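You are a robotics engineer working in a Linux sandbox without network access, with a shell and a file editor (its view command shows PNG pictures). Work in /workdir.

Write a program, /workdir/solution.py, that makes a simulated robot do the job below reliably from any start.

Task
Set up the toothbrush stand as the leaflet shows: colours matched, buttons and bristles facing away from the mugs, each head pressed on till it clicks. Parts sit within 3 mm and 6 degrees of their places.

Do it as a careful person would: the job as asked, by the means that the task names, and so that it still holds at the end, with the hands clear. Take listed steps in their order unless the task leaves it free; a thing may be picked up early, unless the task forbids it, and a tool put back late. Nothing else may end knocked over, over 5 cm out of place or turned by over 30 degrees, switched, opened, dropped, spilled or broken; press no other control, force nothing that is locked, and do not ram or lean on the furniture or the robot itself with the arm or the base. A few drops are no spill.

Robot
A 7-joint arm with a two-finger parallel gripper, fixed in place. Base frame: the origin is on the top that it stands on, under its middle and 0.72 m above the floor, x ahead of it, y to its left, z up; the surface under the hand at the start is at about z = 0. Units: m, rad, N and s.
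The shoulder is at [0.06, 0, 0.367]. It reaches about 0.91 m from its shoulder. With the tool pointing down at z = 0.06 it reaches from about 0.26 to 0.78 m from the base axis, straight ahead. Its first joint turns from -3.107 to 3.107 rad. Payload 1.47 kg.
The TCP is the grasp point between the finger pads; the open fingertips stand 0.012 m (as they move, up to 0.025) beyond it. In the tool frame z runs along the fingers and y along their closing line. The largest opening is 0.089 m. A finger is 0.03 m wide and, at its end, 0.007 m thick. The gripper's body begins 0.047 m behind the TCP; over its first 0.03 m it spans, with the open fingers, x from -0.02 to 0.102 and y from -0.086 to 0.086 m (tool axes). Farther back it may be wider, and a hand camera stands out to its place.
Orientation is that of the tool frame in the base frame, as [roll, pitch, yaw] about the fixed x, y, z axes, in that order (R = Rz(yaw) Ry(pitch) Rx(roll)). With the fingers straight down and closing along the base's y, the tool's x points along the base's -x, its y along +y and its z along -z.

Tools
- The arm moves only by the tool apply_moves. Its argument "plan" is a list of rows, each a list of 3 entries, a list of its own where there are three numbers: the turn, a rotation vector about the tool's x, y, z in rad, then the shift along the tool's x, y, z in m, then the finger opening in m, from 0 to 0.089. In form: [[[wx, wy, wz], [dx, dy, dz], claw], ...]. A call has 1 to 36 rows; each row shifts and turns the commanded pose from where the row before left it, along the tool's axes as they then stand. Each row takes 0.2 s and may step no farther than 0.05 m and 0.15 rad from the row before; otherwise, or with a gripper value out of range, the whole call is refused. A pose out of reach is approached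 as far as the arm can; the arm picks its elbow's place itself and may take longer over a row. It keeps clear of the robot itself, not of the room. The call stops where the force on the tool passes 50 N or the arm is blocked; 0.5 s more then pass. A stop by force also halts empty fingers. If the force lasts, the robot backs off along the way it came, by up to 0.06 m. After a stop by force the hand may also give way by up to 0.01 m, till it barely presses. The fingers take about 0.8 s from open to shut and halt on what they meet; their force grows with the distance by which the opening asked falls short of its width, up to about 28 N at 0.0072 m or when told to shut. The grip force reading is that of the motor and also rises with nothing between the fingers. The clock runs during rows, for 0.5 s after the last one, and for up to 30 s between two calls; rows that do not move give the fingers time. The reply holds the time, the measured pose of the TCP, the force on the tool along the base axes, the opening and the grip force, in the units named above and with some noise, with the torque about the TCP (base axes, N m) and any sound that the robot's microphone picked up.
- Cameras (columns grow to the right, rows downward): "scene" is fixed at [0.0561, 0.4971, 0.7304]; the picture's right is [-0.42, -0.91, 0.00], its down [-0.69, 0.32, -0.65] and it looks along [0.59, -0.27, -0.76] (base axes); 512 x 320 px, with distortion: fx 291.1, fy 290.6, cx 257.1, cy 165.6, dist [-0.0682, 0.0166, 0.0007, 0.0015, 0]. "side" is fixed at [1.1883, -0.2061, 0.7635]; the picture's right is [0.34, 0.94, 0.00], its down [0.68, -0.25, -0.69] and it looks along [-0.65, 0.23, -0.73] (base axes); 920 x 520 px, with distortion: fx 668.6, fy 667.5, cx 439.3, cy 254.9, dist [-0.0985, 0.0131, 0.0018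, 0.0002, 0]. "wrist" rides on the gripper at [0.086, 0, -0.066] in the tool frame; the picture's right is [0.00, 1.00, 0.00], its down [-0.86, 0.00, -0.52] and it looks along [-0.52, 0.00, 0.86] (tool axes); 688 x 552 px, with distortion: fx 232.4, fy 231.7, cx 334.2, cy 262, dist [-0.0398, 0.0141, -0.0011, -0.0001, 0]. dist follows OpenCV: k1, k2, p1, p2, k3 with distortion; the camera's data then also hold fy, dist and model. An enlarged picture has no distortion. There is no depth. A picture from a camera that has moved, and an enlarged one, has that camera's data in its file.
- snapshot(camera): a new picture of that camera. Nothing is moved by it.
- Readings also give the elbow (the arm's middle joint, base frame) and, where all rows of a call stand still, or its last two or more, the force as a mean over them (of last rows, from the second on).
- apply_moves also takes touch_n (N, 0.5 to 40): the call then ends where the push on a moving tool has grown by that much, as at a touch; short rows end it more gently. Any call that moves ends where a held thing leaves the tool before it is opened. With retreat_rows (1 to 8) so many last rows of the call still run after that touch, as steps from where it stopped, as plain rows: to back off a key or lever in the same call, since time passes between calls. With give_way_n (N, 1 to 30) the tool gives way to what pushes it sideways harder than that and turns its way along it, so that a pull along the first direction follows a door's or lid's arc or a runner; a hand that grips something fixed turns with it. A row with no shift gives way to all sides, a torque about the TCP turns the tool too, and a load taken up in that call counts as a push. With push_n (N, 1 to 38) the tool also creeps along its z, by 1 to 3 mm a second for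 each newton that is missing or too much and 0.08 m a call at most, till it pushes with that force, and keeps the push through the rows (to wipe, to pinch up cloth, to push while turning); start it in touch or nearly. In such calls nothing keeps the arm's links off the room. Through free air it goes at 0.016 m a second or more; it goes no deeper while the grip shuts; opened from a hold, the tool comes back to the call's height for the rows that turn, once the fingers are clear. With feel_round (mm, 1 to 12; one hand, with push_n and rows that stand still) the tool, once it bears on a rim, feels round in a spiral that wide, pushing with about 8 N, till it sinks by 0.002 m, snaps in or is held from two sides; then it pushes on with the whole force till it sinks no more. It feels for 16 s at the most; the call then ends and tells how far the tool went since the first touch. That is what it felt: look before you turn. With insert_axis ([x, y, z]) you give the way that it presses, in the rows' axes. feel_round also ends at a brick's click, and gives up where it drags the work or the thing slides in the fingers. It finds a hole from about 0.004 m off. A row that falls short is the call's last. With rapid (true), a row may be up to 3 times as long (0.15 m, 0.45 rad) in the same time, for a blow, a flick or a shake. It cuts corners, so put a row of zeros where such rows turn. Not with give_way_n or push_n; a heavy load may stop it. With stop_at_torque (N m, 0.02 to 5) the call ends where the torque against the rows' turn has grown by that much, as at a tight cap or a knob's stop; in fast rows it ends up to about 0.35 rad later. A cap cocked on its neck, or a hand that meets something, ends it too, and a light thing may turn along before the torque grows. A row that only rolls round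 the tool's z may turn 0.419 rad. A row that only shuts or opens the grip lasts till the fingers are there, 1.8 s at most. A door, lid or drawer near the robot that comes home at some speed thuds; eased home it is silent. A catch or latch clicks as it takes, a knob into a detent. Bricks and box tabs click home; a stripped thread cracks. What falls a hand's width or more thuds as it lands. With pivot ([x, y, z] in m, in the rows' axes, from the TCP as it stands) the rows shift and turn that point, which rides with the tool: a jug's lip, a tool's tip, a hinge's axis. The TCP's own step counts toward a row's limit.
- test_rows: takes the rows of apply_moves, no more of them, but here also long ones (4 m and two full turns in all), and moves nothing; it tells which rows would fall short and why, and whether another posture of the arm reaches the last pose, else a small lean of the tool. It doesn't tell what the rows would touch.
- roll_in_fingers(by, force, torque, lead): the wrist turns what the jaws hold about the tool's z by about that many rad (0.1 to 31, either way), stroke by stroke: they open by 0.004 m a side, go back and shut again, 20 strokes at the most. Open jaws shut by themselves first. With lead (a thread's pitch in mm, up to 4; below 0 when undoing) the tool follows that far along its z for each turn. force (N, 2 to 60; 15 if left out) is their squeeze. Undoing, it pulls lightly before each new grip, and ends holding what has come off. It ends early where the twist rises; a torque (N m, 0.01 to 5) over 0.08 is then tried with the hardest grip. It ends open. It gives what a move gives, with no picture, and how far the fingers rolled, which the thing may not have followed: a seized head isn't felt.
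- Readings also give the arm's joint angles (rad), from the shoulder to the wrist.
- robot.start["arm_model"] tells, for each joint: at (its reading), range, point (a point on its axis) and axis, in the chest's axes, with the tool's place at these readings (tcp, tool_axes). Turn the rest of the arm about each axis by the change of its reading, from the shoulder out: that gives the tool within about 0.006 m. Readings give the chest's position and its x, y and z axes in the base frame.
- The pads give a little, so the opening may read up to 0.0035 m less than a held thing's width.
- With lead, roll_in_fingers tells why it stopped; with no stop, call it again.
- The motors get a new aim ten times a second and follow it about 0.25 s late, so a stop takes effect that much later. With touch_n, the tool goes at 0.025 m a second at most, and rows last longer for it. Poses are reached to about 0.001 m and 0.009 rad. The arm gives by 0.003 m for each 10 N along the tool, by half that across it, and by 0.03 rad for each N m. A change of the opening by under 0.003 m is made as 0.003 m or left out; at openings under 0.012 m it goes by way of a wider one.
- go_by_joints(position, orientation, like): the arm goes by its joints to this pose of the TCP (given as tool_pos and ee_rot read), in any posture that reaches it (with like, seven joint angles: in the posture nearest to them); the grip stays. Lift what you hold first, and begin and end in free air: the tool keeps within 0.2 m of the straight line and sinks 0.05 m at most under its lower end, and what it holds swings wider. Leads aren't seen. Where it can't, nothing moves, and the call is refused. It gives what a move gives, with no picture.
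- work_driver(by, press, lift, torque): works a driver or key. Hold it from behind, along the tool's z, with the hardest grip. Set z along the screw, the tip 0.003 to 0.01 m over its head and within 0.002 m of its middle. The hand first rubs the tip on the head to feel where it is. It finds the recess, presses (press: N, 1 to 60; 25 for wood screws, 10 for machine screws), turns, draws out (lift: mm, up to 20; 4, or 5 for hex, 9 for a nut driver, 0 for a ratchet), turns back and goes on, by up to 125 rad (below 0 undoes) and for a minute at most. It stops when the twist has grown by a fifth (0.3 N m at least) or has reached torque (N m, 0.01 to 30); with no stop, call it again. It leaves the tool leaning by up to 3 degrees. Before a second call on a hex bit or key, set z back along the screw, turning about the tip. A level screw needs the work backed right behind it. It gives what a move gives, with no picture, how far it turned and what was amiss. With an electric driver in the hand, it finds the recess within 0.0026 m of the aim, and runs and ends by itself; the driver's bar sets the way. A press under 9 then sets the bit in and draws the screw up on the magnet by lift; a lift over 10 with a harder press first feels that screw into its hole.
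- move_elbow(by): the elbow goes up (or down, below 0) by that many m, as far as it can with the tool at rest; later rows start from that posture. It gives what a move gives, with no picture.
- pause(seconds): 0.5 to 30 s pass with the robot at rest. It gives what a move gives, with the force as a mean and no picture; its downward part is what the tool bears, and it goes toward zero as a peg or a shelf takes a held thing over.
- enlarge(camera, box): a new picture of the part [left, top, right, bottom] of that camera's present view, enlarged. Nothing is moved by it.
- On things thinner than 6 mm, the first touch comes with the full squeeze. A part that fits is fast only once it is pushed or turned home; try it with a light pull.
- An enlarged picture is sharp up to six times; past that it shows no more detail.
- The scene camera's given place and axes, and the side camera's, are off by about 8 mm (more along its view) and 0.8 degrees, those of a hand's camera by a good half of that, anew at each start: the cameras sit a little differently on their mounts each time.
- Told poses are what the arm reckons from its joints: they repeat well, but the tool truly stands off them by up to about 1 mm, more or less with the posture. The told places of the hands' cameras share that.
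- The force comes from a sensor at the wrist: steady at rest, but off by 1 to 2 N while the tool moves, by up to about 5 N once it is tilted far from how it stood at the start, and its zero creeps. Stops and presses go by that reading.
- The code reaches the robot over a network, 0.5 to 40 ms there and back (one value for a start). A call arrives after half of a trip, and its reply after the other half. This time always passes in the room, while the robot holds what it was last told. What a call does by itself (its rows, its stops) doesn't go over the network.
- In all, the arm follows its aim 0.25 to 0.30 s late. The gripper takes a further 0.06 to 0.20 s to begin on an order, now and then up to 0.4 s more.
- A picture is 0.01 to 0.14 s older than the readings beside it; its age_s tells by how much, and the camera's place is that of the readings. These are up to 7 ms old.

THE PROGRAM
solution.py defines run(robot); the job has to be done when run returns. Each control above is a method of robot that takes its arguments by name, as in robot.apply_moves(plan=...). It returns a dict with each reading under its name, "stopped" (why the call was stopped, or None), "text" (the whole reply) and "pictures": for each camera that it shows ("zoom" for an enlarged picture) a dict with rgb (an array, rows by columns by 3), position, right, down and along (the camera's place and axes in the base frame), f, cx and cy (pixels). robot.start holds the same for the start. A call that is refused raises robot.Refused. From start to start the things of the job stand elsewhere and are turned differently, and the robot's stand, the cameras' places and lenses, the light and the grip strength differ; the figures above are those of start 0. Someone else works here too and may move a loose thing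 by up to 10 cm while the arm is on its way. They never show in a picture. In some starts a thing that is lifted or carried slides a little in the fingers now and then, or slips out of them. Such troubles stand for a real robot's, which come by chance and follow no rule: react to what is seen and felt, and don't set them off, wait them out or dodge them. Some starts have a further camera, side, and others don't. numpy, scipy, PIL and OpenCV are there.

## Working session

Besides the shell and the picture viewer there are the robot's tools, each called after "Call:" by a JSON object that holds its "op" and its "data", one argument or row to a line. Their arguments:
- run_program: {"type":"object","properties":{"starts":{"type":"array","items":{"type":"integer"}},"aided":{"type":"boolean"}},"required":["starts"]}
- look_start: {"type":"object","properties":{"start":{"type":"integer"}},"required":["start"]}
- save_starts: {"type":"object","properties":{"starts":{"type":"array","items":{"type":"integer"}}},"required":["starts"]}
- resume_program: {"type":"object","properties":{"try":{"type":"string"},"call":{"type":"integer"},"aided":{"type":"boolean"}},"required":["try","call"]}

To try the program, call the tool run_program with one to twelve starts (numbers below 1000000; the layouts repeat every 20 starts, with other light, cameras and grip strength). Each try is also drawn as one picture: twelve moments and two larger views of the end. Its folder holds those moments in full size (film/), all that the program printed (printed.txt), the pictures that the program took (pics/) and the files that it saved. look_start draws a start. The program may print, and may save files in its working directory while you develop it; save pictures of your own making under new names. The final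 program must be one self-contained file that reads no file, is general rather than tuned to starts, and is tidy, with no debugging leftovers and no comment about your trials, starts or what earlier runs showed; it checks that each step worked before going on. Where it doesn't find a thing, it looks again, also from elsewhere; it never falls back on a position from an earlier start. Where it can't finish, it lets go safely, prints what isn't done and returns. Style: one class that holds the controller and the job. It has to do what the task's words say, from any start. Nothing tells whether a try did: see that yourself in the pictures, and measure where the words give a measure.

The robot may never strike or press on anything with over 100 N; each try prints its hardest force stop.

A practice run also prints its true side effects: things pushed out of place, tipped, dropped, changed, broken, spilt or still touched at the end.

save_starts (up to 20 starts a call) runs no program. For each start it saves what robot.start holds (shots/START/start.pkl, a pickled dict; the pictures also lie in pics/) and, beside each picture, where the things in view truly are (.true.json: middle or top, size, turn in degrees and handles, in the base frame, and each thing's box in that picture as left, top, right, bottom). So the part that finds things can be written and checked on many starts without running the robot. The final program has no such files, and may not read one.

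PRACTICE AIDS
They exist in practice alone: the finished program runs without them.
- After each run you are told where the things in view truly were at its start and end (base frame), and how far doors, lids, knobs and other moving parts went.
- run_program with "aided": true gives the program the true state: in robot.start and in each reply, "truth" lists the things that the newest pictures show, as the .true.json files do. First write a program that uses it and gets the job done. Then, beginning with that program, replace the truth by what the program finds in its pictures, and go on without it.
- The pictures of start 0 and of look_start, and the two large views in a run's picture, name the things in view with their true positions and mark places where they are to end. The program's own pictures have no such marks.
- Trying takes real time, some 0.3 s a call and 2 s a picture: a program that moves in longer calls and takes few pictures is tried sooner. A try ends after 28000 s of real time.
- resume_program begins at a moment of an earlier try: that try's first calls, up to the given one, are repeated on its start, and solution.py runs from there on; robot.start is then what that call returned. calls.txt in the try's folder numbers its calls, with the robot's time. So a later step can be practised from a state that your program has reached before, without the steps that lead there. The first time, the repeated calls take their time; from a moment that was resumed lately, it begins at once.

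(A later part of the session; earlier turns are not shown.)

```bash
cd /workdir; cat src/a_shapes.py src/b_vision.py
```

```text
"""Set up the toothbrush stand in the leaflet's order: mugs, toothpaste, handles, rings, heads.

Every part is a few convex solids whose outlines are fitted to the pictures of the hand camera.
A part's frame has its origin in the middle of its foot and z up; buttons and bristles face -y.
The stand's frame has x along the row, toward the toothpaste, and y toward the mugs.
"""
from contextlib import suppress
from functools import lru_cache
from itertools import permutations, product
from types import SimpleNamespace

import cv2
import numpy as np
from scipy.spatial import ConvexHull, cKDTree
from scipy.spatial.transform import Rotation

MM = 0.001
DEG = np.pi / 180
UP = np.array([0.0, 0.0, 1.0])
OPEN = 0.089
TRIES = 8

COLOURS = ("blue", "pink", "green", "yellow")
ORDER = ("mug", "tube", "handle", "ring", "head")
# Hue from and to (degrees), least saturation, and least saturation under a sheen, after white balance.
HUES = {"blue": (200, 240, 0.30, 0.12), "pink": (318, 368, 0.22, 0.10), "green": (75, 140, 0.28, 0.12),
        "yellow": (36, 64, 0.50, 0.17), "teal": (148, 198, 0.28, 0.12)}

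PLATE = 18 * MM
ROW = (-105 * MM, -35 * MM, 35 * MM, 105 * MM)
PAD_Y = 65 * MM
CUP = (163 * MM, 58 * MM)
SHOULDER, NECK, SHAFT = 122 * MM, 132 * MM, 151 * MM
HEIGHT = {"mug": 72 * MM, "tube": 120 * MM, "handle": SHAFT, "ring": 10 * MM, "head": 76 * MM}
# The turn about its axis after which a part looks the same again.
PERIOD = {"mug": 15 * DEG, "tube": np.pi, "handle": 2 * np.pi, "ring": 15 * DEG, "head": 2 * np.pi}
ROUND = ("mug", "ring")


def frame(axes=None, origin=(0, 0, 0)):
    pose = np.eye(4)
    if axes is not None:
        pose[:3, :3] = axes
    pose[:3, 3] = origin
    return pose


def turn(vector):
    return cv2.Rodrigues(np.asarray(vector, float))[0]


def turn_between(a, b):
    """Rotation vector, in the outer axes, that takes pose a to pose b."""
    return Rotation.from_matrix(b[:3, :3] @ a[:3, :3].T).as_rotvec()


def is_near(a, b, shift, angle):
    return np.linalg.norm(a[:3, 3] - b[:3, 3]) < shift and np.linalg.norm(turn_between(a, b)) < angle


def upright(x, y, z, yaw=0.0):
    return frame(turn(UP * yaw), (x, y, z))


def shifted(pose, by):
    return frame(pose[:3, :3], pose[:3, 3] + by)


def raised(pose, by):
    return shifted(pose, UP * by)


def twisted(pose, twist, about):
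    """The pose after a shift and a turn (six numbers) in the frame `about`."""
    return about @ frame(turn(twist[3:]), twist[:3]) @ inverse(about) @ pose


def inverse(pose):
    return frame(pose[:3, :3].T, -pose[:3, :3].T @ pose[:3, 3])


def carry(pose, points):
    return np.asarray(points) @ pose[:3, :3].T + pose[:3, 3]


def wrap(angle, period=2 * np.pi):
    return (angle + period / 2) % period - period / 2


def yaw_of(pose):
    return np.arctan2(pose[1, 0] - pose[0, 1], pose[0, 0] + pose[1, 1])


def tilt_of(pose):
    return np.arccos(np.clip(pose[2, 2], -1, 1))


def heading_of(tool):
    return np.arctan2(tool[1, 1], tool[0, 1]) - np.pi / 2


def pointing(heading, lean):
    """Tool axes with the camera looking toward `heading` and the fingers swung that way by `lean`."""
    return turn(UP * heading) @ np.diag([-1.0, 1.0, -1.0]) @ turn([0, -lean, 0])


def solid(paint, points_mm, traced=True):
    points = np.asarray(points_mm, float) * MM
    hull = ConvexHull(points)
    middle = (points.min(0) + points.max(0)) / 2
    return SimpleNamespace(paint=paint, traced=traced and paint != "red", points=points[hull.vertices],
                           faces=points[hull.simplices], planes=np.unique(hull.equations.round(7), axis=0),
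                           middle=middle, radius=np.linalg.norm(points - middle, axis=1).max())


def oval(half_x, half_y, z, at=(0, 0), count=32):
    angle = np.arange(count) * 2 * np.pi / count
    return np.c_[at[0] + half_x * np.cos(angle), at[1] + half_y * np.sin(angle), np.full(count, z)]


def lathe(paint, *profile, at=(0, 0), traced=True):
    return solid(paint, np.vstack([oval(r, r, z, at) for r, z in profile]), traced)


def block(paint, xs, ys, zs, traced=True):
    return solid(paint, list(product(xs, ys, zs)), traced)


def rounded_block(paint, xs, ys, zs, radius):
    ball = np.array([p for p in product((-1, 0, 1), repeat=3) if any(p)], float)
    ball *= radius / np.linalg.norm(ball, axis=1, keepdims=True)
    corners = product(*[(low + radius, high - radius) for low, high in (xs, ys, zs)])
    return solid(paint, np.vstack([ball + corner for corner in corners]))


def tube_part(paint, *heights):
    return solid(paint, np.vstack([oval(13.1 + 0.074 * z, 0.6 + 14.3 * max(0, 1 - ((z - 20) / 93) ** 2.15), z)
                                   for z in heights]))


@lru_cache(maxsize=None)
def shape_of(kind, colour):
    """The solids of a part, in millimetres; the stand's colour is that of its four places."""
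    if kind == "mug":
        return [lathe(colour, (28.35, 0), (24.5, 70), (22.5, 72))]
    if kind == "ring":
        return [lathe(colour, (9.2, 0), (9.8, 0.6), (9.8, 9.4), (9.2, 10))]
    if kind == "tube":
        return [lathe("teal", (15.1, 0), (15.1, 20)), tube_part("white", 20, 34), tube_part("red", 34, 39),
                tube_part("teal", 39, 48, 57.5), tube_part("white", 57.5, 72, 86, 100, 113),
                tube_part("white", 113, 119.8), tube_part("dark", 119.8, 120)]
    if kind == "handle":
        rim = oval(5.2, 8.7, 0)
        rim[:, 2] = -np.sqrt(13.7 ** 2 - rim[:, 0] ** 2)
        button = np.vstack([rim, oval(4.8, 8.05, -14)])[:, [0, 2, 1]] + [0, 0, 78]
        return [lathe("white", (12.7, 0), (13.6, 1), (13.6, 26)),
                lathe(colour, (13.65, 26), (13.65, 58)),
                lathe("white", (13.6, 58), (13.6, 88), (10.8, 121), (10, 122)),
                lathe("white", (5.1, 122), (5.1, 131.4), (4.5, 132)),
                lathe("steel", (3, 132), (3, 149.5), (1.8, 151)),
                solid(colour, button)]
    if kind == "head":
        return [lathe("white", (6.8, 0), (7.25, 0.5), (7.25, 18), (3.8, 40)),
                lathe("white", (3.8, 40), (3.4, 53)),
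                rounded_block("white", (-5.9, 5.9), (-2.5, 2.85), (52, 76), 2.3),
                block("white", (-4.1, 4.1), (-11.1, -2.5), (54.4, 63.3)),
                block("teal", (-4.1, 4.1), (-11.1, -2.5), (63.3, 66.4)),
                block("white", (-4.1, 4.1), (-11.1, -2.5), (66.4, 74.5))]
    solids = [block("white", (-145, 189), (-25, 101), (-18, 0), traced=False),
              lathe("white", (19.5, 0), (19.5, 14), at=np.divide(CUP, MM), traced=False)]
    for x, paint in zip(np.divide(ROW, MM), colour):
        solids.append(lathe(paint, (23.65, 0), (22.25, 7.2), at=(x, PAD_Y / MM)))
        solids.append(lathe(paint, (17.9, 0), (17.9, 21.4), (17.2, 22.1), at=(x, 0)))
    return solids


def squashed(shape, across, share):
    """The solids pressed together to this share of their size along the direction `across`."""
    scale = np.eye(3) - (1 - share) * np.outer(across, across)
    return [solid(body.paint, body.points @ scale / MM) for body in shape]


def fingertip(opening):
    """How far the fingertips stand beyond the TCP; they swing on links as they close."""
    return np.sqrt(0.055 ** 2 - (opening / 2 - 0.009) ** 2) - 0.030


@lru_cache(maxsize=None)
def hand_shape(opening):
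    """The solids of the gripper in the tool frame, the two pads first."""
    tip, half = fingertip(opening) / MM, opening / 2 / MM
    pad = [*product((-13, 13), (0, 7), (1,)), *product((-15, 15), (0, 8), (-3,)), *product((-15, 15), (0, 10), (-37,))]
    knuckle = [*product((-14, 14), (4, 14), (-16,)), *product((-14, 14), (4, 27), (-46,)),
               *product((-15, 15), (10, 41), (-62,))]
    link = [*product((-15, 15), (10, 41), (-62,)), *product((-15, 15), (30 - half, 55 - half), (-95 - tip,))]
    fingers = [solid("hand", (np.array(points) + [0, half, tip]) * [1, side, 1])
               for points in (pad, knuckle, link) for side in (-1, 1)]
    return fingers + [solid("hand", [*product((-20, 20), (-36, 36), (-45,)), *product((-21, 21), (-54, 54), (-60,)),
                                     *product((-38, 38), (-45, 45), (-150,))]),
                      block("hand", (-57, -30), (-22, 22), (-130, -81))]


CAMERA_BODY = [solid("hand", [(x, y, z) for x, z in ((74, -71), (94, -59), (108, -82), (88, -94)) for y in (-18, 18)]),
               solid("hand", [*product((20,), (-6, 6), (-125, -105)), *product((75,), (-6, 6), (-92, -72))])]


def spread_over(solids, gap):
    """Points spread over the solids' surfaces."""
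    points = []
    for face in np.concatenate([body.faces for body in solids]):
        count = int(np.ptp(face, axis=0).max() / gap) + 1
        a, b = np.triu_indices(count + 1)
        points.append(np.c_[a, b - a, count - b] @ face / count)
    points = np.vstack(points)
    points = points[np.argsort(-np.hypot(points[:, 0], points[:, 1]) - points[:, 2])]
    return points[np.unique((points // gap).astype(int), axis=0, return_index=True)[1]]


@lru_cache(maxsize=None)
def skin_of(kind, colour):
    return spread_over(shape_of(kind, colour), (8 if kind == "stand" else 4) * MM)


@lru_cache(maxsize=None)
def hand_skin(opening):
    return spread_over(hand_shape(opening) + CAMERA_BODY, 8 * MM)


def skin(thing, pose=None):
    return carry(thing.pose if pose is None else pose, skin_of(thing.kind, thing.colour))


def distance_to(solids, points):
    """A lower bound of the least distance from the points to the solids."""
    least = np.inf
    for body in solids:
        near = points[np.linalg.norm(points - body.middle, axis=1) < body.radius + 0.05]
        if len(near):
            least = min(least, (near @ body.planes[:, :3].T + body.planes[:, 3]).max(1).min())
    return least


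def lowest(solids, pose):
    return min(carry(pose, body.points)[:, 2].min() for body in solids)


def new_thing(kind, colour, pose=None):
    return SimpleNamespace(kind=kind, colour=colour, pose=pose, shape=shape_of(kind, colour),
                           name=f"{colour} {kind}" if colour in COLOURS else kind, seat=None,
                           done=False, clicked=False, tries=0, failed=[])


def is_lying(thing):
    return tilt_of(thing.pose) > 35 * DEG


def white_of(rgb):
    """The colour cast of a picture, from its bright and nearly grey pixels."""
    pixels = rgb[::3, ::3].reshape(-1, 3).astype(float) + 1
    level = pixels.mean(1)
    pixels = pixels[(np.ptp(pixels, axis=1) < 0.25 * level) & (level > np.median(level)) & (level < 245)]
    return np.median(pixels / pixels.mean(1, keepdims=True), axis=0) if len(pixels) else np.ones(3)


def make_view(picture, white):
    """A picture without distortion or colour cast, with its camera's told pose."""
    focal = np.array([picture["f"], picture.get("fy", picture["f"])], float)
    centre = np.array([picture["cx"], picture["cy"]], float)
    rgb = picture["rgb"]
    if picture.get("dist") is not None:
        matrix = np.array([[focal[0], 0, centre[0]], [0, focal[1], centre[1]], [0, 0, 1]])
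        rgb = cv2.undistort(rgb, matrix, np.array(picture["dist"], float))
    image = cv2.GaussianBlur((rgb / (255 * white)).astype(np.float32), (0, 0), 0.8)
    hue, saturation, value = cv2.split(cv2.cvtColor(image, cv2.COLOR_RGB2HSV))
    masks, tints = {}, {}
    for paint, (low, high, least, faint) in HUES.items():
        in_hue = ((hue - low) % 360 < high - low) & (value > 0.1)
        masks[paint], tints[paint] = in_hue & (saturation > least), in_hue & (saturation > faint)
    masks["white"] = masks["steel"] = (saturation < 0.16) & (value > 0.27)
    tints["white"] = tints["steel"] = saturation * value < 0.16 * np.maximum(value, 0.3)
    masks["dark"], tints["dark"] = value < 0.3, tints["white"] & (value < 0.45)
    axes = Rotation.from_matrix(np.array([picture[k] for k in ("right", "down", "along")]).T).as_matrix()
    told = frame(axes, picture["position"])
    return SimpleNamespace(told=told, pose=told, focal=focal, centre=centre, masks=masks, tints=tints, hand=[],
                           size=np.array(rgb.shape[1::-1]), lab=cv2.cvtColor(image.clip(0, 1), cv2.COLOR_RGB2Lab))


def depth_in(view, points):
    return (points - view.pose[:3, 3]) @ view.pose[:3, 2]


def project(view, points):
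    local = (points - view.pose[:3, 3]) @ view.pose[:3, :3]
    return local[..., :2] / np.maximum(local[..., 2:], MM) * view.focal + view.centre


def rays_of(view, pixels):
    return np.c_[(pixels - view.centre) / view.focal, np.ones(len(pixels))] @ view.pose[:3, :3].T


def in_frame(view, pixels, margin=0):
    return ((pixels >= margin) & (pixels <= view.size - 1 - margin)).all(-1)


def painted(view, paint, pixels, faintly=False):
    index = np.clip(np.rint(pixels), 0, view.size - 1).astype(int)
    return (view.tints if faintly else view.masks)[paint][index[..., 1], index[..., 0]]


def first_hits(view, pixels, things):
    """For each pixel the thing, the solid and the paint that its ray meets first (-1, -1, "" for none)."""
    rays = rays_of(view, pixels)
    rays /= np.linalg.norm(rays, axis=1, keepdims=True)
    nearest = np.full(len(rays), np.inf)
    which, piece, paint = np.full(len(rays), -1), np.full(len(rays), -1), np.full(len(rays), "", "U8")
    for i, thing in enumerate(things):
        eye, local = carry(inverse(thing.pose), view.pose[:3, 3]), rays @ thing.pose[:3, :3]
        for j, body in enumerate(thing.shape):
            to = body.middle - eye
            near = np.flatnonzero(to @ to - (local @ to) ** 2 < body.radius ** 2)
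            if not len(near):
                continue
            slope = local[near] @ body.planes[:, :3].T
            slope[slope == 0] = 1e-12
            reach = -(body.planes[:, :3] @ eye + body.planes[:, 3]) / slope
            enter = np.where(slope < 0, reach, -np.inf).max(1)
            hit = (enter > 0) & (enter < np.where(slope > 0, reach, np.inf).min(1)) & (enter < nearest[near])
            near = near[hit]
            nearest[near], which[near], piece[near], paint[near] = enter[hit], i, j, body.paint
    return which, piece, paint


def outline(view, thing, others=(), count=60):
    """Points on the thing's visible outlines and colour borders, with outward normals in the picture."""
    points, normals, owner = [np.empty((0, 3))], [np.empty((0, 2))], []
    for j, body in enumerate(thing.shape):
        corners = carry(thing.pose, body.points)
        if not body.traced or depth_in(view, corners).min() < 10 * MM:
            continue
        pixels = project(view, corners)
        a = cv2.convexHull(pixels.astype(np.float32), returnPoints=False)[:, 0]
        b = np.roll(a, -1)
        sides = pixels[b] - pixels[a]
        lengths = np.linalg.norm(sides, axis=1) + 1e-9
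        ends = np.cumsum(lengths)
        gap = max(2.0, ends[-1] / count)
        along = np.arange(gap / 2, ends[-1], gap)
        k = np.searchsorted(ends, along)
        back = ((ends[k] - along) / lengths[k])[:, None]
        points.append(corners[a[k]] * back + corners[b[k]] * (1 - back))
        normals.append(sides[k, ::-1] * [1, -1] / lengths[k, None])
        owner += [j] * len(k)
    points, normals, owner = np.vstack(points), np.vstack(normals), np.array(owner, int)
    pixels = project(view, points)
    which, piece, paint = first_hits(view, np.vstack([pixels - 1.5 * normals, pixels + 1.5 * normals]),
                                     [thing, *view.hand, *others])
    inner, outer = slice(len(pixels)), slice(len(pixels), None)
    keep = (in_frame(view, pixels, 4) & (which[inner] == 0) & (piece[inner] == owner) & (paint[outer] != "hand")
            & ((paint[inner] != paint[outer]) | ((which[outer] > 0) & (paint[inner] == "white"))))
    return SimpleNamespace(points=points[keep], pixels=pixels[keep], normals=normals[keep],
                           paint=paint[inner][keep], piece=owner[keep])


def tally(views, thing, others=(), slack=1.2 * MM):
    """For each solid: how many outline points show its paint inside and not outside, and how many were tried."""
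    hits, counts = np.zeros(len(thing.shape)), np.zeros(len(thing.shape))
    for view in views:
        line = outline(view, thing, others, count=40)
        step = np.maximum(1.5, slack * view.focal[0] / depth_in(view, line.points))[:, None] * line.normals
        for paint in set(line.paint) - {"steel"}:
            own = line.paint == paint
            good = (painted(view, paint, (line.pixels - step)[own], faintly=paint != "white")
                    & ~painted(view, paint, (line.pixels + step)[own]))
            np.add.at(hits, line.piece[own], good)
            np.add.at(counts, line.piece[own], 1)
    return hits, counts


def likeness(views, thing, others=()):
    """From 0 to 1: how well the thing's outlines match the pictures."""
    hits, counts = tally(views, thing, others)
    weights = np.array([1.0 if body.paint in HUES else 0.4 for body in thing.shape]) * np.minimum(counts, 12)
    return float(weights @ (hits / np.maximum(counts, 1)) / max(weights.sum(), 12))


def is_gone(view, thing, others):
    """Whether the picture shows most of the thing's place, and other colours there than the thing's."""
    points = skin(thing)
    if depth_in(view, points).min() < 30 * MM:
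        return False
    pixels = project(view, points[::len(points) // 150 + 1])
    which, _, paints = first_hits(view, pixels, [thing, *view.hand, *others])
    seen = (which == 0) & in_frame(view, pixels, 12)
    for margin in ((-18, 18), (18, 18)):
        seen &= first_hits(view, pixels + margin, view.hand)[0] < 0
    if seen.sum() < 0.6 * max((which >= 0).sum(), 20):
        return False
    shares = [painted(view, paint, pixels[seen & (paints == paint)], faintly=paint != "white").mean()
              for paint in set(paints[seen]) - {"red", "dark"} if (paints[seen] == paint).sum() > 15]
    return min(shares, default=1) < 0.25


def find_edges(view, line, reach):
    """How far along each normal the picture's edge lies (pixels), and how much to trust it."""
    steps = np.arange(-np.ceil(reach) - 3, np.ceil(reach) + 3.1, 0.5)
    track = line.pixels[:, None] + line.normals[:, None] * steps[:, None]
    lab = cv2.remap(view.lab, track.astype(np.float32), None, cv2.INTER_LINEAR, borderMode=cv2.BORDER_REPLICATE)
    grey = np.isin(line.paint, ("white", "steel"))
    lab[np.isin(line.paint, list(HUES)), :, 0] *= 0.3
    slope = np.linalg.norm(lab[:, 2:] - lab[:, :-2], axis=2)
    inside, beyond = np.zeros((2, *track.shape[:2]), bool)
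    for paint in set(line.paint):
        own = line.paint == paint
        inside[own] = painted(view, paint, track[own], faintly=True)
        beyond[own] = painted(view, paint, track[own], faintly=paint in ("white", "steel"))
    before, here, after = slope[:, 4:-6], slope[:, 5:-5], slope[:, 6:-4]
    fitting = inside[:, :-12] * np.where(beyond[:, 12:], np.where(grey, 0.5, 0.0)[:, None], 1.0)
    trust = (here >= before) * (here >= after) * fitting * np.minimum(here / 5, 1) ** 2
    steps = steps[6:-6]
    best = (np.arange(len(trust)), np.argmax(trust * here ** 0.25 / (1 + (steps / reach) ** 2), axis=1))
    bend = np.minimum(before[best] - 2 * here[best] + after[best], -1e-6)
    return steps[best[1]] + 0.25 * (before[best] - after[best]) / bend, trust[best]


def support(views, thing, others=()):
    """From 0 to 1: how much of the thing's outline lies right on edges of the pictures."""
    marks = [np.zeros(10)]
    for view in views:
        line = outline(view, thing, others)
        if len(line.pixels):
            slack = max(1.0, 0.3 * MM * view.focal[0] / depth_in(view, line.points).mean())
            miss, trust = find_edges(view, line, 2 * slack)
            marks.append(np.minimum(2 * trust, 1) * np.exp(-0.5 * (miss / slack) ** 2))
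    return float(np.concatenate(marks).mean())


def quality(views, thing, others=()):
    """From 0 to 2; about 1 and more where the thing is truly there."""
    return likeness(views, thing, others) + support(views, thing, others)


def pixel_rates(view, line, about):
    """How each outline point moves along its normal for a twist of the thing in the frame `about`."""
    local = carry(inverse(view.pose), line.points)
    scaled = line.normals * view.focal / local[:, 2:]
    rate = np.c_[scaled, -(scaled * local[:, :2]).sum(1) / local[:, 2]] @ view.pose[:3, :3].T @ about[:3, :3]
    return np.c_[rate, np.cross(carry(inverse(about), line.points), rate)]


def solve_edges(rates, misses, trust, spread, drift, sigma):
    """The robust least-squares step, with the drift so far held back by the spreads `sigma`."""
    step = np.zeros(len(sigma))
    for widen in (4, 2, 1, 1):
        weights = 0.5 * trust / (1 + ((misses - rates @ step) / (widen * spread)) ** 2) ** 2
        normal = rates.T @ (rates * weights[:, None]) + np.diag(sigma ** -2.0)
        step = np.linalg.solve(normal, rates.T @ (weights * misses) - drift / sigma ** 2)
    return step


def fit(views, thing, sigma, others=(), about=None, reach=4 * MM):
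    """Move the thing's outlines onto the pictures' edges; `sigma` is its freedom in the frame `about`."""
    first, sigma = thing.pose, np.maximum(sigma, 1e-6)
    about = first if about is None else about
    drift = np.zeros(6)
    for share in (1, 0.7, 0.45, 0.3, 0.15, 0.1):
        parts = []
        for view in views:
            line = outline(view, thing, others)
            if len(line.pixels):
                span = max(2.5, share * reach * view.focal[0] / depth_in(view, line.points).mean())
                parts.append((pixel_rates(view, line, about @ frame(None, drift[:3])),
                              *find_edges(view, line, span), np.full(len(line.pixels), max(1.0, span / 3))))
        if not parts:
            break
        drift += solve_edges(*map(np.concatenate, zip(*parts)), drift, sigma)
        thing.pose = twisted(first, drift, about)
    return quality(views, thing, others)
```

```bash
cd /workdir; cat src/c_search.py src/d_arm.py
```

```text
# Where a part must (+1) and must not (-1) show a paint ("own": its colour): millimetres along its
# axis, toward the camera and to both sides.
PROBES = {
    "mug": [("own", 1, 36, 0, 0), ("own", 1, 8, 26, 0), ("own", 1, 36, 0, 20), ("own", 1, 66, -15, 0),
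            ("own", -1, 36, 0, 34), ("own", -1, 78, -28, 0), ("own", -1, -5, 32, 0)],
    "ring": [("own", 1, 7, 9, 0), ("own", 1, 9, 0, 7.5), ("own", 1, 9, -7.5, 0),
             ("own", -1, 7, 0, 15), ("own", -1, 13, -13, 0), ("own", -1, -3, 13, 0)],
    "handle": [("own", 1, 42, 13.5, 0), ("own", 1, 42, 10, 8), ("white", 1, 12, 13.5, 0), ("white", 1, 105, 12, 0),
               ("own", -1, 42, 0, 19), ("own", -1, 12, 13.5, 0)],
    "tube": [("teal", 1, 10, 15, 0), ("teal", 1, 10, 11, 9), ("teal", 1, 48, 14, 0), ("white", 1, 105, 0, 0),
             ("teal", -1, 10, 0, 21), ("teal", -1, -6, 18, 0)],
    "head": [("thin", 1, 10, 2, 0), ("white", 1, 2, 4, 0), ("white", 1, 26, 0, 0), ("white", 1, 70, 0, 0),
             ("white", -1, 8, 0, 12), ("white", -1, 36, 0, 12), ("white", -1, -3, 11, 0)]}
# The ways that a fallen part's axis may point.
ANY_AXIS = [UP] + [turn(UP * yaw * DEG) @ turn([tilt * DEG, 0, 0]) @ UP
                   for tilt in (20, 55, 75, 90, 105, 125) for yaw in range(0, 360, 30 if tilt == 20 else 12)]


def unexplained(view, things):
    """The picture with masks that leave out what these things account for."""
    masks = {paint: mask.astype(np.uint8) for paint, mask in view.masks.items()}
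    for thing in things:
        for body in thing.shape:
            corners = carry(thing.pose, body.points)
            if body.paint in masks and depth_in(view, corners).min() > 10 * MM:
                hull = cv2.convexHull(project(view, corners).astype(np.int32))
                cv2.fillConvexPoly(masks[body.paint], hull, 0)
                cv2.polylines(masks[body.paint], [hull], True, 0, 2)
    masks["thin"] = cv2.morphologyEx(masks["white"], cv2.MORPH_TOPHAT, np.ones((23, 23), np.uint8))
    return SimpleNamespace(**{**vars(view), "masks": {paint: mask > 0 for paint, mask in masks.items()}})


def probes_of(thing):
    return [(thing.colour if paint == "own" else paint, sign, z * MM, front * MM, way * side * MM)
            for paint, sign, z, front, side in PROBES[thing.kind] for way in ((1, -1) if side else (1,))]


def votes_for(views, paint, points):
    """In how many of the pictures each point has this paint."""
    pixels = (project(view, points) for view in views)
    return sum(painted(view, paint, at) & in_frame(view, at) for view, at in zip(views, pixels))


def probe_scores(views, thing, feet, axis):
    """How well the part would match the pictures with its foot at each of `feet` and this axis."""
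    probes = probes_of(thing)
    signs = np.array([probe[1] for probe in probes])
    weights = np.where(signs > 0, 1 / (signs > 0).sum(), -1 / (signs < 0).sum())
    total, count = np.zeros(len(feet)), np.zeros(len(feet))
    for view in views:
        front = view.pose[:3, 3] - feet
        end = np.sign(front @ axis)[:, None]
        front -= np.outer(front @ axis, axis)
        front /= np.linalg.norm(front, axis=1, keepdims=True) + 1e-9
        side = np.cross(axis, front)
        pixels = [project(view, feet + z * axis + f * front * (1 if 0 < z < HEIGHT[thing.kind] else end) + s * side)
                  for _, _, z, f, s in probes]
        score = np.maximum(weights @ [painted(view, probe[0], at) for probe, at in zip(probes, pixels)], 0)
        seen = in_frame(view, np.array(pixels)).all(0)
        total += seen * score ** 2
        count += seen * np.where(score > 0, 1, 0.3)
    return total / (count + 1)


def peaks(scores, points, apart, count):
    found, scores = [], scores.copy()
    while len(found) < count and len(scores) and scores.max() > 0.1:
        found.append(int(scores.argmax()))
        scores[np.linalg.norm(points - points[found[-1]], axis=1) < apart] = 0
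    return found


def guesses_for(views, thing, marks, axes, count):
    """The likeliest poses of a part with one of these axes and its first probe at one of the marks."""
    paint, _, height, _, _ = probes_of(thing)[0]
    votes = votes_for(views, paint, marks)
    best = np.argsort(-votes)[:300000 // len(axes)]
    marks = marks[best[votes[best] >= max(2, votes.max() // 2)]]
    ends = np.vstack([np.c_[marks - height * axis, marks + (HEIGHT[thing.kind] - height) * axis] for axis in axes])
    scores = np.concatenate([probe_scores(views, thing, marks - height * axis, axis) for axis in axes])
    scores[ends[:, [2, 5]].min(1) < -5 * MM] = 0
    return [frame(Rotation.align_vectors([axes[k // len(marks)]], [UP])[0].as_matrix(), ends[k, :3])
            for k in peaks(scores, ends, 0.016 + HEIGHT[thing.kind] / 8, count)]


def best_spin(views, thing, others):
    """Turn a part that has a front about its axis to where it matches best."""
    if thing.kind in ROUND:
        return
    first, scores = thing.pose, []
    spins = np.arange(0, PERIOD[thing.kind] - DEG, 10 * DEG)
    for spin in spins:
        thing.pose = first @ upright(0, 0, 0, spin)
        scores.append(tally(views, thing, others, slack=0.8 * MM)[0].sum())
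    scores = np.array(scores)
    thing.pose = first @ upright(0, 0, 0, spins[np.argmax(2 * scores + np.roll(scores, 1) + np.roll(scores, -1))])


def fit_freely(views, thing, sigma, others):
    """Fit a part whose turn about its axis is unknown."""
    fit(views, thing, sigma * [1, 1, 1, 1, 1, 0], others)
    best_spin(views, thing, others)
    return fit(views, thing, sigma * [1, 1, 1, 1, 1, thing.kind not in ROUND], others)


def find_stand(view, height):
    """The best match for the stand in one picture: its score, pose and order of colours."""
    spots = []
    for colour in COLOURS:
        _, _, stats, middles = cv2.connectedComponentsWithStats(view.masks[colour].astype(np.uint8))
        rays = rays_of(view, middles[1:])
        depth = (height + 7 * MM - view.pose[2, 3]) / np.minimum(rays[:, 2], -1e-3)
        area = stats[1:, cv2.CC_STAT_AREA] * (depth / view.focal[0]) ** 2
        pads = (area > 4e-4) & (area < 6e-3) & (depth < 2)
        spots += list((view.pose[:3, 3] + rays * depth[:, None])[pads])
    marks = [[(x, PAD_Y, 7 * MM), (x - 14 * MM, PAD_Y, 7 * MM), (x + 14 * MM, PAD_Y, 7 * MM),
              (x - 16 * MM, 0, 18 * MM), (x + 16 * MM, 0, 18 * MM)] for x in ROW]
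    blanks = [(x + 35 * MM, y, 0) for x in ROW for y in (PAD_Y / 2, 90 * MM)]
    best = (0.0, None, None)
    for a, b in permutations(spots, 2):
        gap = np.linalg.norm(b - a) / (ROW[1] - ROW[0])
        places = round(gap)
        if not 1 <= places <= 3 or abs(gap - places) > 0.2:
            continue
        for first in range(4 - places):
            pose = upright(*(a + b)[:2] / 2, height, np.arctan2(*(b - a)[1::-1]))
            pose = pose @ frame(None, (-(ROW[first] + ROW[first + places]) / 2, -PAD_Y, 0))
            pixels = project(view, carry(pose, marks))
            shown = {c: (painted(view, c, pixels) & in_frame(view, pixels)).mean(1) for c in COLOURS}
            order = max(permutations(COLOURS), key=lambda o: sum(shown[c][i] for i, c in enumerate(o)))
            score = (0.8 * np.mean([shown[c][i] for i, c in enumerate(order)])
                     + 0.2 * painted(view, "white", project(view, carry(pose, blanks))).mean())
            if score > best[0]:
                best = (score, pose, order)
    return best


def triangulate(first, second):
    """Points in space from the features that two pictures share."""
    finder = cv2.SIFT_create(contrastThreshold=0.02)
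    (keys_a, marks_a), (keys_b, marks_b) = (finder.detectAndCompute((view.lab[..., 0] * 2.55).astype(np.uint8), None)
                                            for view in (first, second))
    if min(len(keys_a), len(keys_b)) < 2:
        return np.empty((0, 3))
    pairs = np.array([(keys_a[a.queryIdx].pt, keys_b[a.trainIdx].pt)
                      for a, b in cv2.BFMatcher().knnMatch(marks_a, marks_b, k=2)
                      if a.distance < 0.7 * b.distance]).reshape(-1, 2, 2)
    along_a, along_b = rays_of(first, pairs[:, 0]), rays_of(second, pairs[:, 1])
    across = np.cross(along_a, along_b)
    depth = (np.cross(second.pose[:3, 3] - first.pose[:3, 3], along_b) * across).sum(1) / ((across ** 2).sum(1) + 1e-12)
    points = first.pose[:3, 3] + along_a * depth[:, None]
    return points[(depth > 0.05) & (depth < 1) & (np.linalg.norm(project(second, points) - pairs[:, 1], axis=1) < 1.2)]


def sheet_through(points):
    """Points over the whole of the flat, upright sheet that most of these lie on: the leaflet."""
    if len(points) < 8:
        return np.empty((0, 3))
    trios = points[np.random.default_rng(0).integers(len(points), size=(300, 3))]
    normals = np.cross(trios[:, 1] - trios[:, 0], trios[:, 2] - trios[:, 0])
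    gaps = np.einsum("ijk,ik->ij", points - trios[:, :1], normals)
    points = points[max(abs(gaps) < 6 * MM * np.linalg.norm(normals, axis=1, keepdims=True), key=np.sum)]
    if len(points) < 8 or np.ptp(points[:, 2]) < 0.04:
        return np.empty((0, 3))
    middle = points.mean(0)
    normal = np.linalg.svd(points - middle, full_matrices=False)[2][2]
    if abs(normal[2]) > 0.7:
        return np.empty((0, 3))
    across = np.cross(normal, UP) / np.linalg.norm(normal[:2])
    rise = np.cross(across, normal) / np.linalg.norm(normal[:2])
    sides = (points - middle) @ across
    return np.array([middle + side * across + (z - middle[2]) * rise
                     for side in np.arange(sides.min() - 0.04, sides.max() + 0.05, 0.012)
                     for z in np.arange(0, points[:, 2].max() + 0.13, 0.012)])


# For each kind, in millimetres: width at the grip, height of the grip's middle and its distance from the fingertips.
GRIPS = {"mug": (52, 56, 12), "tube": (19, 74, 12), "handle": (27, 97, 10), "ring": (19.6, 6, 4), "head": (14.4, 16, 6)}
# For a part that lies: widths and heights at which it can be gripped.
LYING_GRIPS = {"mug": ((53, 42), (51, 56)), "tube": ((31, 16), (32, 34)), "handle": ((27, 30), (27, 60), (27, 85)),
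               "ring": ((19.6, 5),), "head": ((14.4, 15), (13, 22))}
# Which way the camera, in the stand's frame, best sees a part go into its seat.
VANTAGE = {"tube": np.pi, "handle": np.pi / 2, "ring": np.pi / 2, "head": np.pi / 2}
# How far above its seat a part's foot first meets what takes it.
ENTRY = {"mug": 8 * MM, "tube": 14 * MM, "handle": 22 * MM, "ring": SHAFT - SHOULDER, "head": SHAFT - NECK}
# How far a pose may be off, in shifts and turns: for a part on the mat, in its seat or fallen, and for the stand.
STANDING = np.array([5 * MM, 5 * MM, 0, 0, 0, 20 * DEG])
SEATED = np.array([0.7 * MM, 0.7 * MM, MM, 1.5 * DEG, 1.5 * DEG, 8 * DEG])
FALLEN = np.array([4 * MM, 4 * MM, 4 * MM, 8 * DEG, 8 * DEG, 20 * DEG])
STEADY = np.array([MM, MM, 0.6 * MM, 0.1 * DEG, 0.1 * DEG, 0.3 * DEG])
# The same for a held part, in millimetres and degrees along and about the tool's axes.
IN_HAND = {"mug": (1, 0.7, 3, 1.5, 3, 0), "tube": (1, 1, 2, 3, 3, 1), "handle": (1, 0.7, 3, 1.5, 3, 3),
           "ring": (1, 0.7, 2, 1, 2, 0), "head": (1, 0.7, 3, 1.5, 3, 0.5)}
# Points on the slab that the arm is bolted to.
SLAB = np.mgrid[-0.07:0.131:0.01, -0.22:0.221:0.01, 0.105:0.11].reshape(3, -1).T
STILL = [[0.0] * 3, [0.0] * 3]
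CELL, CELLS = 5 * MM, 520


class Setback(Exception):
    """A step did not work out; a new look may mend it."""


def cells_of(points):
    return tuple(np.moveaxis(np.clip(points[..., :2] / CELL + CELLS / 2, 0, CELLS - 1).astype(int), -1, 0))


def pads_only(thing, grasp, width):
    """Whether nothing of the hand but its pads would touch the part; `grasp` is the tool's pose in its frame."""
    return distance_to(hand_shape(round(width, 3))[2:] + CAMERA_BODY, skin(thing, inverse(grasp))) > MM


@lru_cache(maxsize=None)
def upright_grasps(kind, colour):
    """The grasps on a part that stands, each with a cost for how awkward it is and the width that it holds."""
    width, height, depth = np.array(GRIPS[kind]) * MM
    headings = {"tube": (0, 180), "handle": range(30, 151, 10)}.get(kind, range(0, 360, 15))
    found = []
    for heading, lean in product(np.array(headings) * DEG, np.arange(-0.9, 0.71, 0.1)):
        aside = np.clip(-20 * MM * lean, -6 * MM, 6 * MM) if kind == "ring" else 0
        level = max(height, 2 * MM + depth * np.cos(lean) + (13 * MM - abs(aside)) * abs(np.sin(lean)))
        grasp = frame(pointing(heading, lean), UP * level) @ frame(None, (aside, 0, depth - fingertip(width)))
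        if pads_only(new_thing(kind, colour), grasp, width):
            found.append((4 * lean ** 2 + 0.3 * np.cos(heading) ** 2 * (kind in ("handle", "head")), grasp, width))
    return found


def lying_grasps(thing):
    """The same for a part that lies: the fingers close across it and stay just above what it lies on."""
    floor, along, found = lowest(thing.shape, thing.pose), np.arctan2(*thing.pose[1::-1, 2]), []
    for (width, height), side, lean in product(np.array(LYING_GRIPS[thing.kind]) * MM, (0, np.pi),
                                               np.arange(-1.1, 0.81, 0.1)):
        corner = (np.clip(30 * MM * lean, -11 * MM, 11 * MM), 0, fingertip(width))
        tool = frame(pointing(along + side, lean), carry(thing.pose, UP * height) - UP * 12 * MM)
        tool = tool @ frame(None, np.negative(corner))
        tool = raised(tool, max(0, floor + 1.5 * MM - lowest(hand_shape(round(width, 3))[:2], tool)))
        grasp = inverse(thing.pose) @ tool
        if pads_only(thing, grasp, width):
            found.append((lean ** 4 + tilt_of(grasp @ np.diag([1, -1, -1, 1])) ** 2 / 2, grasp, width))
    return found


class ToothbrushStand:
    """The controller of the arm and its camera, and the job."""

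    def __init__(self, robot):
        start, model = robot.start, robot.start["arm_model"]
        self.robot = robot
        self.read(start)
        self.grip = OPEN
        chest = frame(np.array(start["chest axes"]).T, start["chest position"])
        self.rest, self.limits = np.array(model["at"]), np.array(model["range"])
        self.pivots, self.axes = carry(chest, model["point"]), np.array(model["axis"]) @ chest[:3, :3].T
        self.axes /= np.linalg.norm(self.axes, axis=1, keepdims=True)
        self.rest_tool = chest @ frame(Rotation.from_matrix(np.array(model["tool_axes"]).T).as_matrix(), model["tcp"])
        self.white = white_of(start["pictures"]["wrist"]["rgb"])
        self.lens = make_view(start["pictures"]["wrist"], self.white)
        self.mount = inverse(self.tool) @ self.lens.told
        self.correction = np.eye(4)
        self.mat = 8 * MM
        self.stand, self.surveyed, self.things = None, None, []
        self.clutter = self.floor = np.empty((0, 3))
        self.held, self.in_hand = None, None
        self.unloaded, self.mistaken = self.force, []
        self.doubtful = self.just_looked = False

    # Moving

    def read(self, reply):
        self.reply = reply
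        self.tool = frame(Rotation.from_euler("xyz", reply["ee_rot"]).as_matrix(), reply["tool_pos"])
        self.opening, self.force = reply["gripper_width"], np.array(reply["ft_force"])

    def rows_through(self, poses, step):
        """Rows from where the tool is through these poses, none longer than `step`."""
        rows, here = [], self.tool
        for pose in poses:
            spin, shift = turn_between(here, pose), pose[:3, 3] - here[:3, 3]
            count = int(max(np.linalg.norm(shift) / step, np.linalg.norm(spin) / 0.14)) + 1
            for _ in range(count):
                rows.append([(spin @ here[:3, :3] / count).tolist(), (shift @ here[:3, :3] / count).tolist(), self.grip])
                here = frame(turn(spin / count) @ here[:3, :3], here[:3, 3] + shift / count)
        return rows

    def play(self, rows, **options):
        """Run the rows; True if a touch that was asked for ended them."""
        for first in range(0, len(rows), 36):
            self.read(self.robot.apply_moves(plan=rows[first:first + 36], **options))
            dbg_reply(self, rows, options)  #DBG
            stopped = self.reply["stopped"]
            if self.held and not self.holds():
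                raise Setback(f"the {self.held.name} slipped out of the fingers")
            if stopped and "touch_n" not in options:
                raise Setback(f"the move was stopped: {stopped}")
            if stopped:
                return True
        return False

    def holds(self):
        return (self.reply["gripper_force"] > 3 and self.opening > 2 * MM
                and "left the tool" not in (self.reply["stopped"] or ""))

    def move(self, *poses, step=0.03, **options):
        return self.play(self.rows_through(poses, step) + [[*STILL, self.grip]], **options)

        self.grip = float(np.clip(opening, 0, OPEN))
        self.play([[*STILL, self.grip]] * 3)

    def azimuth(self, pose):
        return np.arctan2(*(pose[:2, 3] - self.pivots[0, :2])[::-1])

    def wrist_turn(self, pose):
        """The turn of the hand from where its camera looks toward the robot: about the last joint's angle."""
        return wrap(self.azimuth(pose) - heading_of(pose) - np.pi)

    def postures(self, poses):
        """For each pose: the joint angles with the elbow up, the joints' places and the strain (inf: out of reach)."""
        poses = np.array(poses)
        joints = np.array([[self.azimuth(pose), 0.3, 0, 2.0, 0, 0.9, self.wrist_turn(pose)] for pose in poses])
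        for _ in range(20):
            axes, origin = np.tile(np.eye(3), (len(poses), 1, 1)), np.zeros((len(poses), 3))
            places, hinges = [], []
            for i in range(7):
                places.append(axes @ self.pivots[i] + origin)
                hinges.append(axes @ self.axes[i])
                axes = axes @ Rotation.from_rotvec(np.outer(joints[:, i] - self.rest[i], self.axes[i])).as_matrix()
                origin = places[-1] - axes @ self.pivots[i]
            places, hinges = np.stack(places, 1), np.stack(hinges, 1)
            tcp = axes @ self.rest_tool[:3, 3] + origin
            spin = Rotation.from_matrix(poses[:, :3, :3] @ (axes @ self.rest_tool[:3, :3]).transpose(0, 2, 1))
            miss = np.c_[poses[:, :3, 3] - tcp, 0.3 * spin.as_rotvec()]
            rates = np.concatenate([np.cross(hinges, tcp[:, None] - places), 0.3 * hinges], axis=2)
            rates[:, 2] = 0
            step = (rates @ np.linalg.solve(rates.transpose(0, 2, 1) @ rates + 1e-4 * np.eye(6), miss[..., None]))[..., 0]
            joints = np.clip(joints + step / np.maximum(1, abs(step).max(1, keepdims=True) / 0.5), *self.limits.T)
        places = np.concatenate([places, places[:, 5:6] + hinges[:, 5:6] * np.array([[0.035], [-0.035]])], axis=1)
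        elbow, roll, pitch, last = joints[:, 3:].T
        room = np.array([(elbow - 0.62) / 0.5, (3.14 - elbow) / 0.2, (1.75 - abs(roll)) / 0.9, (pitch - 0.12) / 0.3,
                         (2.85 - abs(last)) / 0.7])
        strain = (np.clip(1 - room, 0, None) ** 2).sum(0)
        strain[(room.min(0) < 0) | (np.linalg.norm(miss, axis=1) > MM)] = np.inf
        return joints, places, strain

    # Keeping clear

    def others(self, *left_out):
        return [thing for thing in [self.stand, *self.things]
                if thing is not None and thing.pose is not None and not any(thing is out for out in left_out)]

    def obstacles(self, *left_out):
        return np.vstack([SLAB, self.clutter, *(skin(thing) for thing in self.others(self.held, *left_out))])

    @staticmethod
    def hand_room(pose, opening, points, floor):
        """The least distance between the hand at this pose and the points; the floor may come nearer."""
        solids = hand_shape(round(opening, 3)) + CAMERA_BODY
        near = points[abs(points - carry(pose, (0.02, 0, -0.06))).max(1) < 0.17]
        return min(distance_to(solids, carry(inverse(pose), near)), lowest(solids[2:], pose) - floor - 3 * MM,
                   10 * (lowest(solids[:2], pose) - floor))

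    @staticmethod
    def arm_room(places, points):
        """The least distance between the arm's links and the points or the table."""
        least = places[:, 3:, 2].min() - 0.075
        points = points[points[:, 2] > least - 0.025]
        for joints in places if len(points) else ():
            for a, b in ((joints[1], joints[3]), (joints[3], joints[5]), (joints[5], joints[6]), joints[7:]):
                share = np.clip((points - a) @ (b - a) / ((b - a) @ (b - a)), 0, 1)
                least = min(least, np.linalg.norm(points - a - np.outer(share, b - a), axis=1).min() - 0.055)
        return least

    def skyline(self, points):
        """For each cell of the table, the height of what stands on it or close by."""
        heights = np.full((CELLS, CELLS), self.mat, np.float32)
        np.maximum.at(heights, cells_of(points), points[:, 2])
        heights = cv2.dilate(heights, cv2.getStructuringElement(cv2.MORPH_ELLIPSE, (7, 7)))
        # Loose parts may have been moved, so the empty hand passes over the tallest of them.
        loose = [HEIGHT[thing.kind] for thing in self.things if not thing.seat and not self.held]
        return np.maximum(heights, self.mat + max(loose, default=0))

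    def arc(self, goal):
        """Poses from the tool to the goal round the robot's base, with the last joint kept in its range."""
        start, base = self.tool, self.pivots[0] * [1, 1, 0]
        sweep = self.azimuth(goal) - self.azimuth(start)
        spin = sweep - (self.wrist_turn(goal) - self.wrist_turn(start))
        lean = turn_between(start, upright(0, 0, 0, -spin) @ goal)
        near, far = start[:3, 3] - base, turn(-UP * sweep) @ (goal[:3, 3] - base)
        count = 3 * int(max(np.linalg.norm(goal[:3, 3] - start[:3, 3]) / 0.02, abs(spin) / 0.11,
                            np.linalg.norm(lean) / 0.08) + 3)
        shares = (1 - np.cos(np.linspace(0, np.pi, count + 1))) / 4 + np.linspace(0, 0.5, count + 1)
        return np.array([frame(turn(UP * spin * s) @ turn(lean * s) @ start[:3, :3],
                               base + turn(UP * sweep * s) @ (near + (far - near) * s)) for s in shares])

    def route(self, goal):
        """A clear way, within reach, to the goal or above it; it keeps a load low and over the mat."""
        arc, points = self.arc(goal), self.obstacles()
        skyline, body = self.skyline(points), hand_skin(round(max(self.opening, self.grip), 3))
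        if self.held:
            body = np.vstack([body, skin(self.held, self.in_hand)[::3]])
        body, ends = body @ arc[:, :3, :3].transpose(0, 2, 1), arc[[0, -1], 2, 3]
        across, phase = np.cross(UP, goal[:3, 3] - self.tool[:3, 3]), np.linspace(0, np.pi, len(arc))
        across /= max(np.linalg.norm(across), 0.2)
        ways = []
        for bow, bend in product(np.arange(-0.15, 0.16, 0.05), (-0.04, 0, 0.04)):
            track = arc[:, :3, 3] + np.outer(bow * np.sin(phase) + bend * np.sin(2 * phase), across)
            level = np.maximum((skyline[cells_of(body + track[:, None])] - body[..., 2]).max(1) + 0.02, ends.min())
            level[[0, -1]] = np.maximum(level[[0, -1]], ends)
            level = np.minimum(np.maximum.accumulate(level), np.maximum.accumulate(level[::-1])[::-1])
            run = np.r_[0, np.cumsum(np.linalg.norm(np.diff(track[:, :2], axis=0), axis=1))]
            track[:, 2] = (level - 2 * np.maximum(abs(run[:, None] - run) - 0.015, 0)).max(1)
            off_mat = cKDTree(self.floor[:, :2]).query(track[:, :2])[0] if self.held else 0
            cost = np.gradient(run) @ (0.05 + track[:, 2] - ends.min() + 4 * np.maximum(off_mat - 0.02, 0))
            ways += [(cost + extra, track + UP * extra) for extra in (0, 0.06)]
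        for _, track in sorted(ways, key=lambda way: way[0]):
            path = [frame(pose[:3, :3], point) for pose, point in zip(arc[::3], track[::3])]
            _, places, strain = self.postures(path[2:])
            if np.isfinite(strain).all() and self.arm_room(places[::-2], points) > 4 * MM:
                return path
        return None

    def travel(self, goal):
        """Go to the goal, or as low above it as is surely clear; if need be, with the fingers straight down first."""
        path = self.route(goal)
        if path is None:
            dbg('detour')  #DBG
            halfway = self.pivots[0] * [1, 1, 0] + turn(UP * self.azimuth(goal)) @ [0.45, 0, 0.3]
            self.follow(self.route(frame(pointing(heading_of(goal), 0), halfway)))
            path = self.route(goal)
        self.follow(path)

    def follow(self, path):
        if path is None:
            raise Setback("no clear way for the hand")
        self.move(path[0], *path, step=0.035)
        sag = self.postures(path[-1:])[1][0, 3, 2] - self.reply["elbow"][2]
        if sag > 0.05:
            dbg('elbow', sag)  #DBG
            self.read(self.robot.move_elbow(by=float(sag)))
        self.unloaded = self.force

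    def unfold(self, goal):
        """Go up, then by the joints to the goal, with the elbow up and the last joint mid-range."""
        self.move(raised(self.tool, max(0, goal[2, 3] - self.tool[2, 3])))
        self.read(self.robot.go_by_joints(position=goal[:3, 3].tolist(), like=self.postures([goal])[0][0].tolist(),
                                          orientation=Rotation.from_matrix(goal[:3, :3]).as_euler("xyz").tolist()))
        self.move(goal)
```

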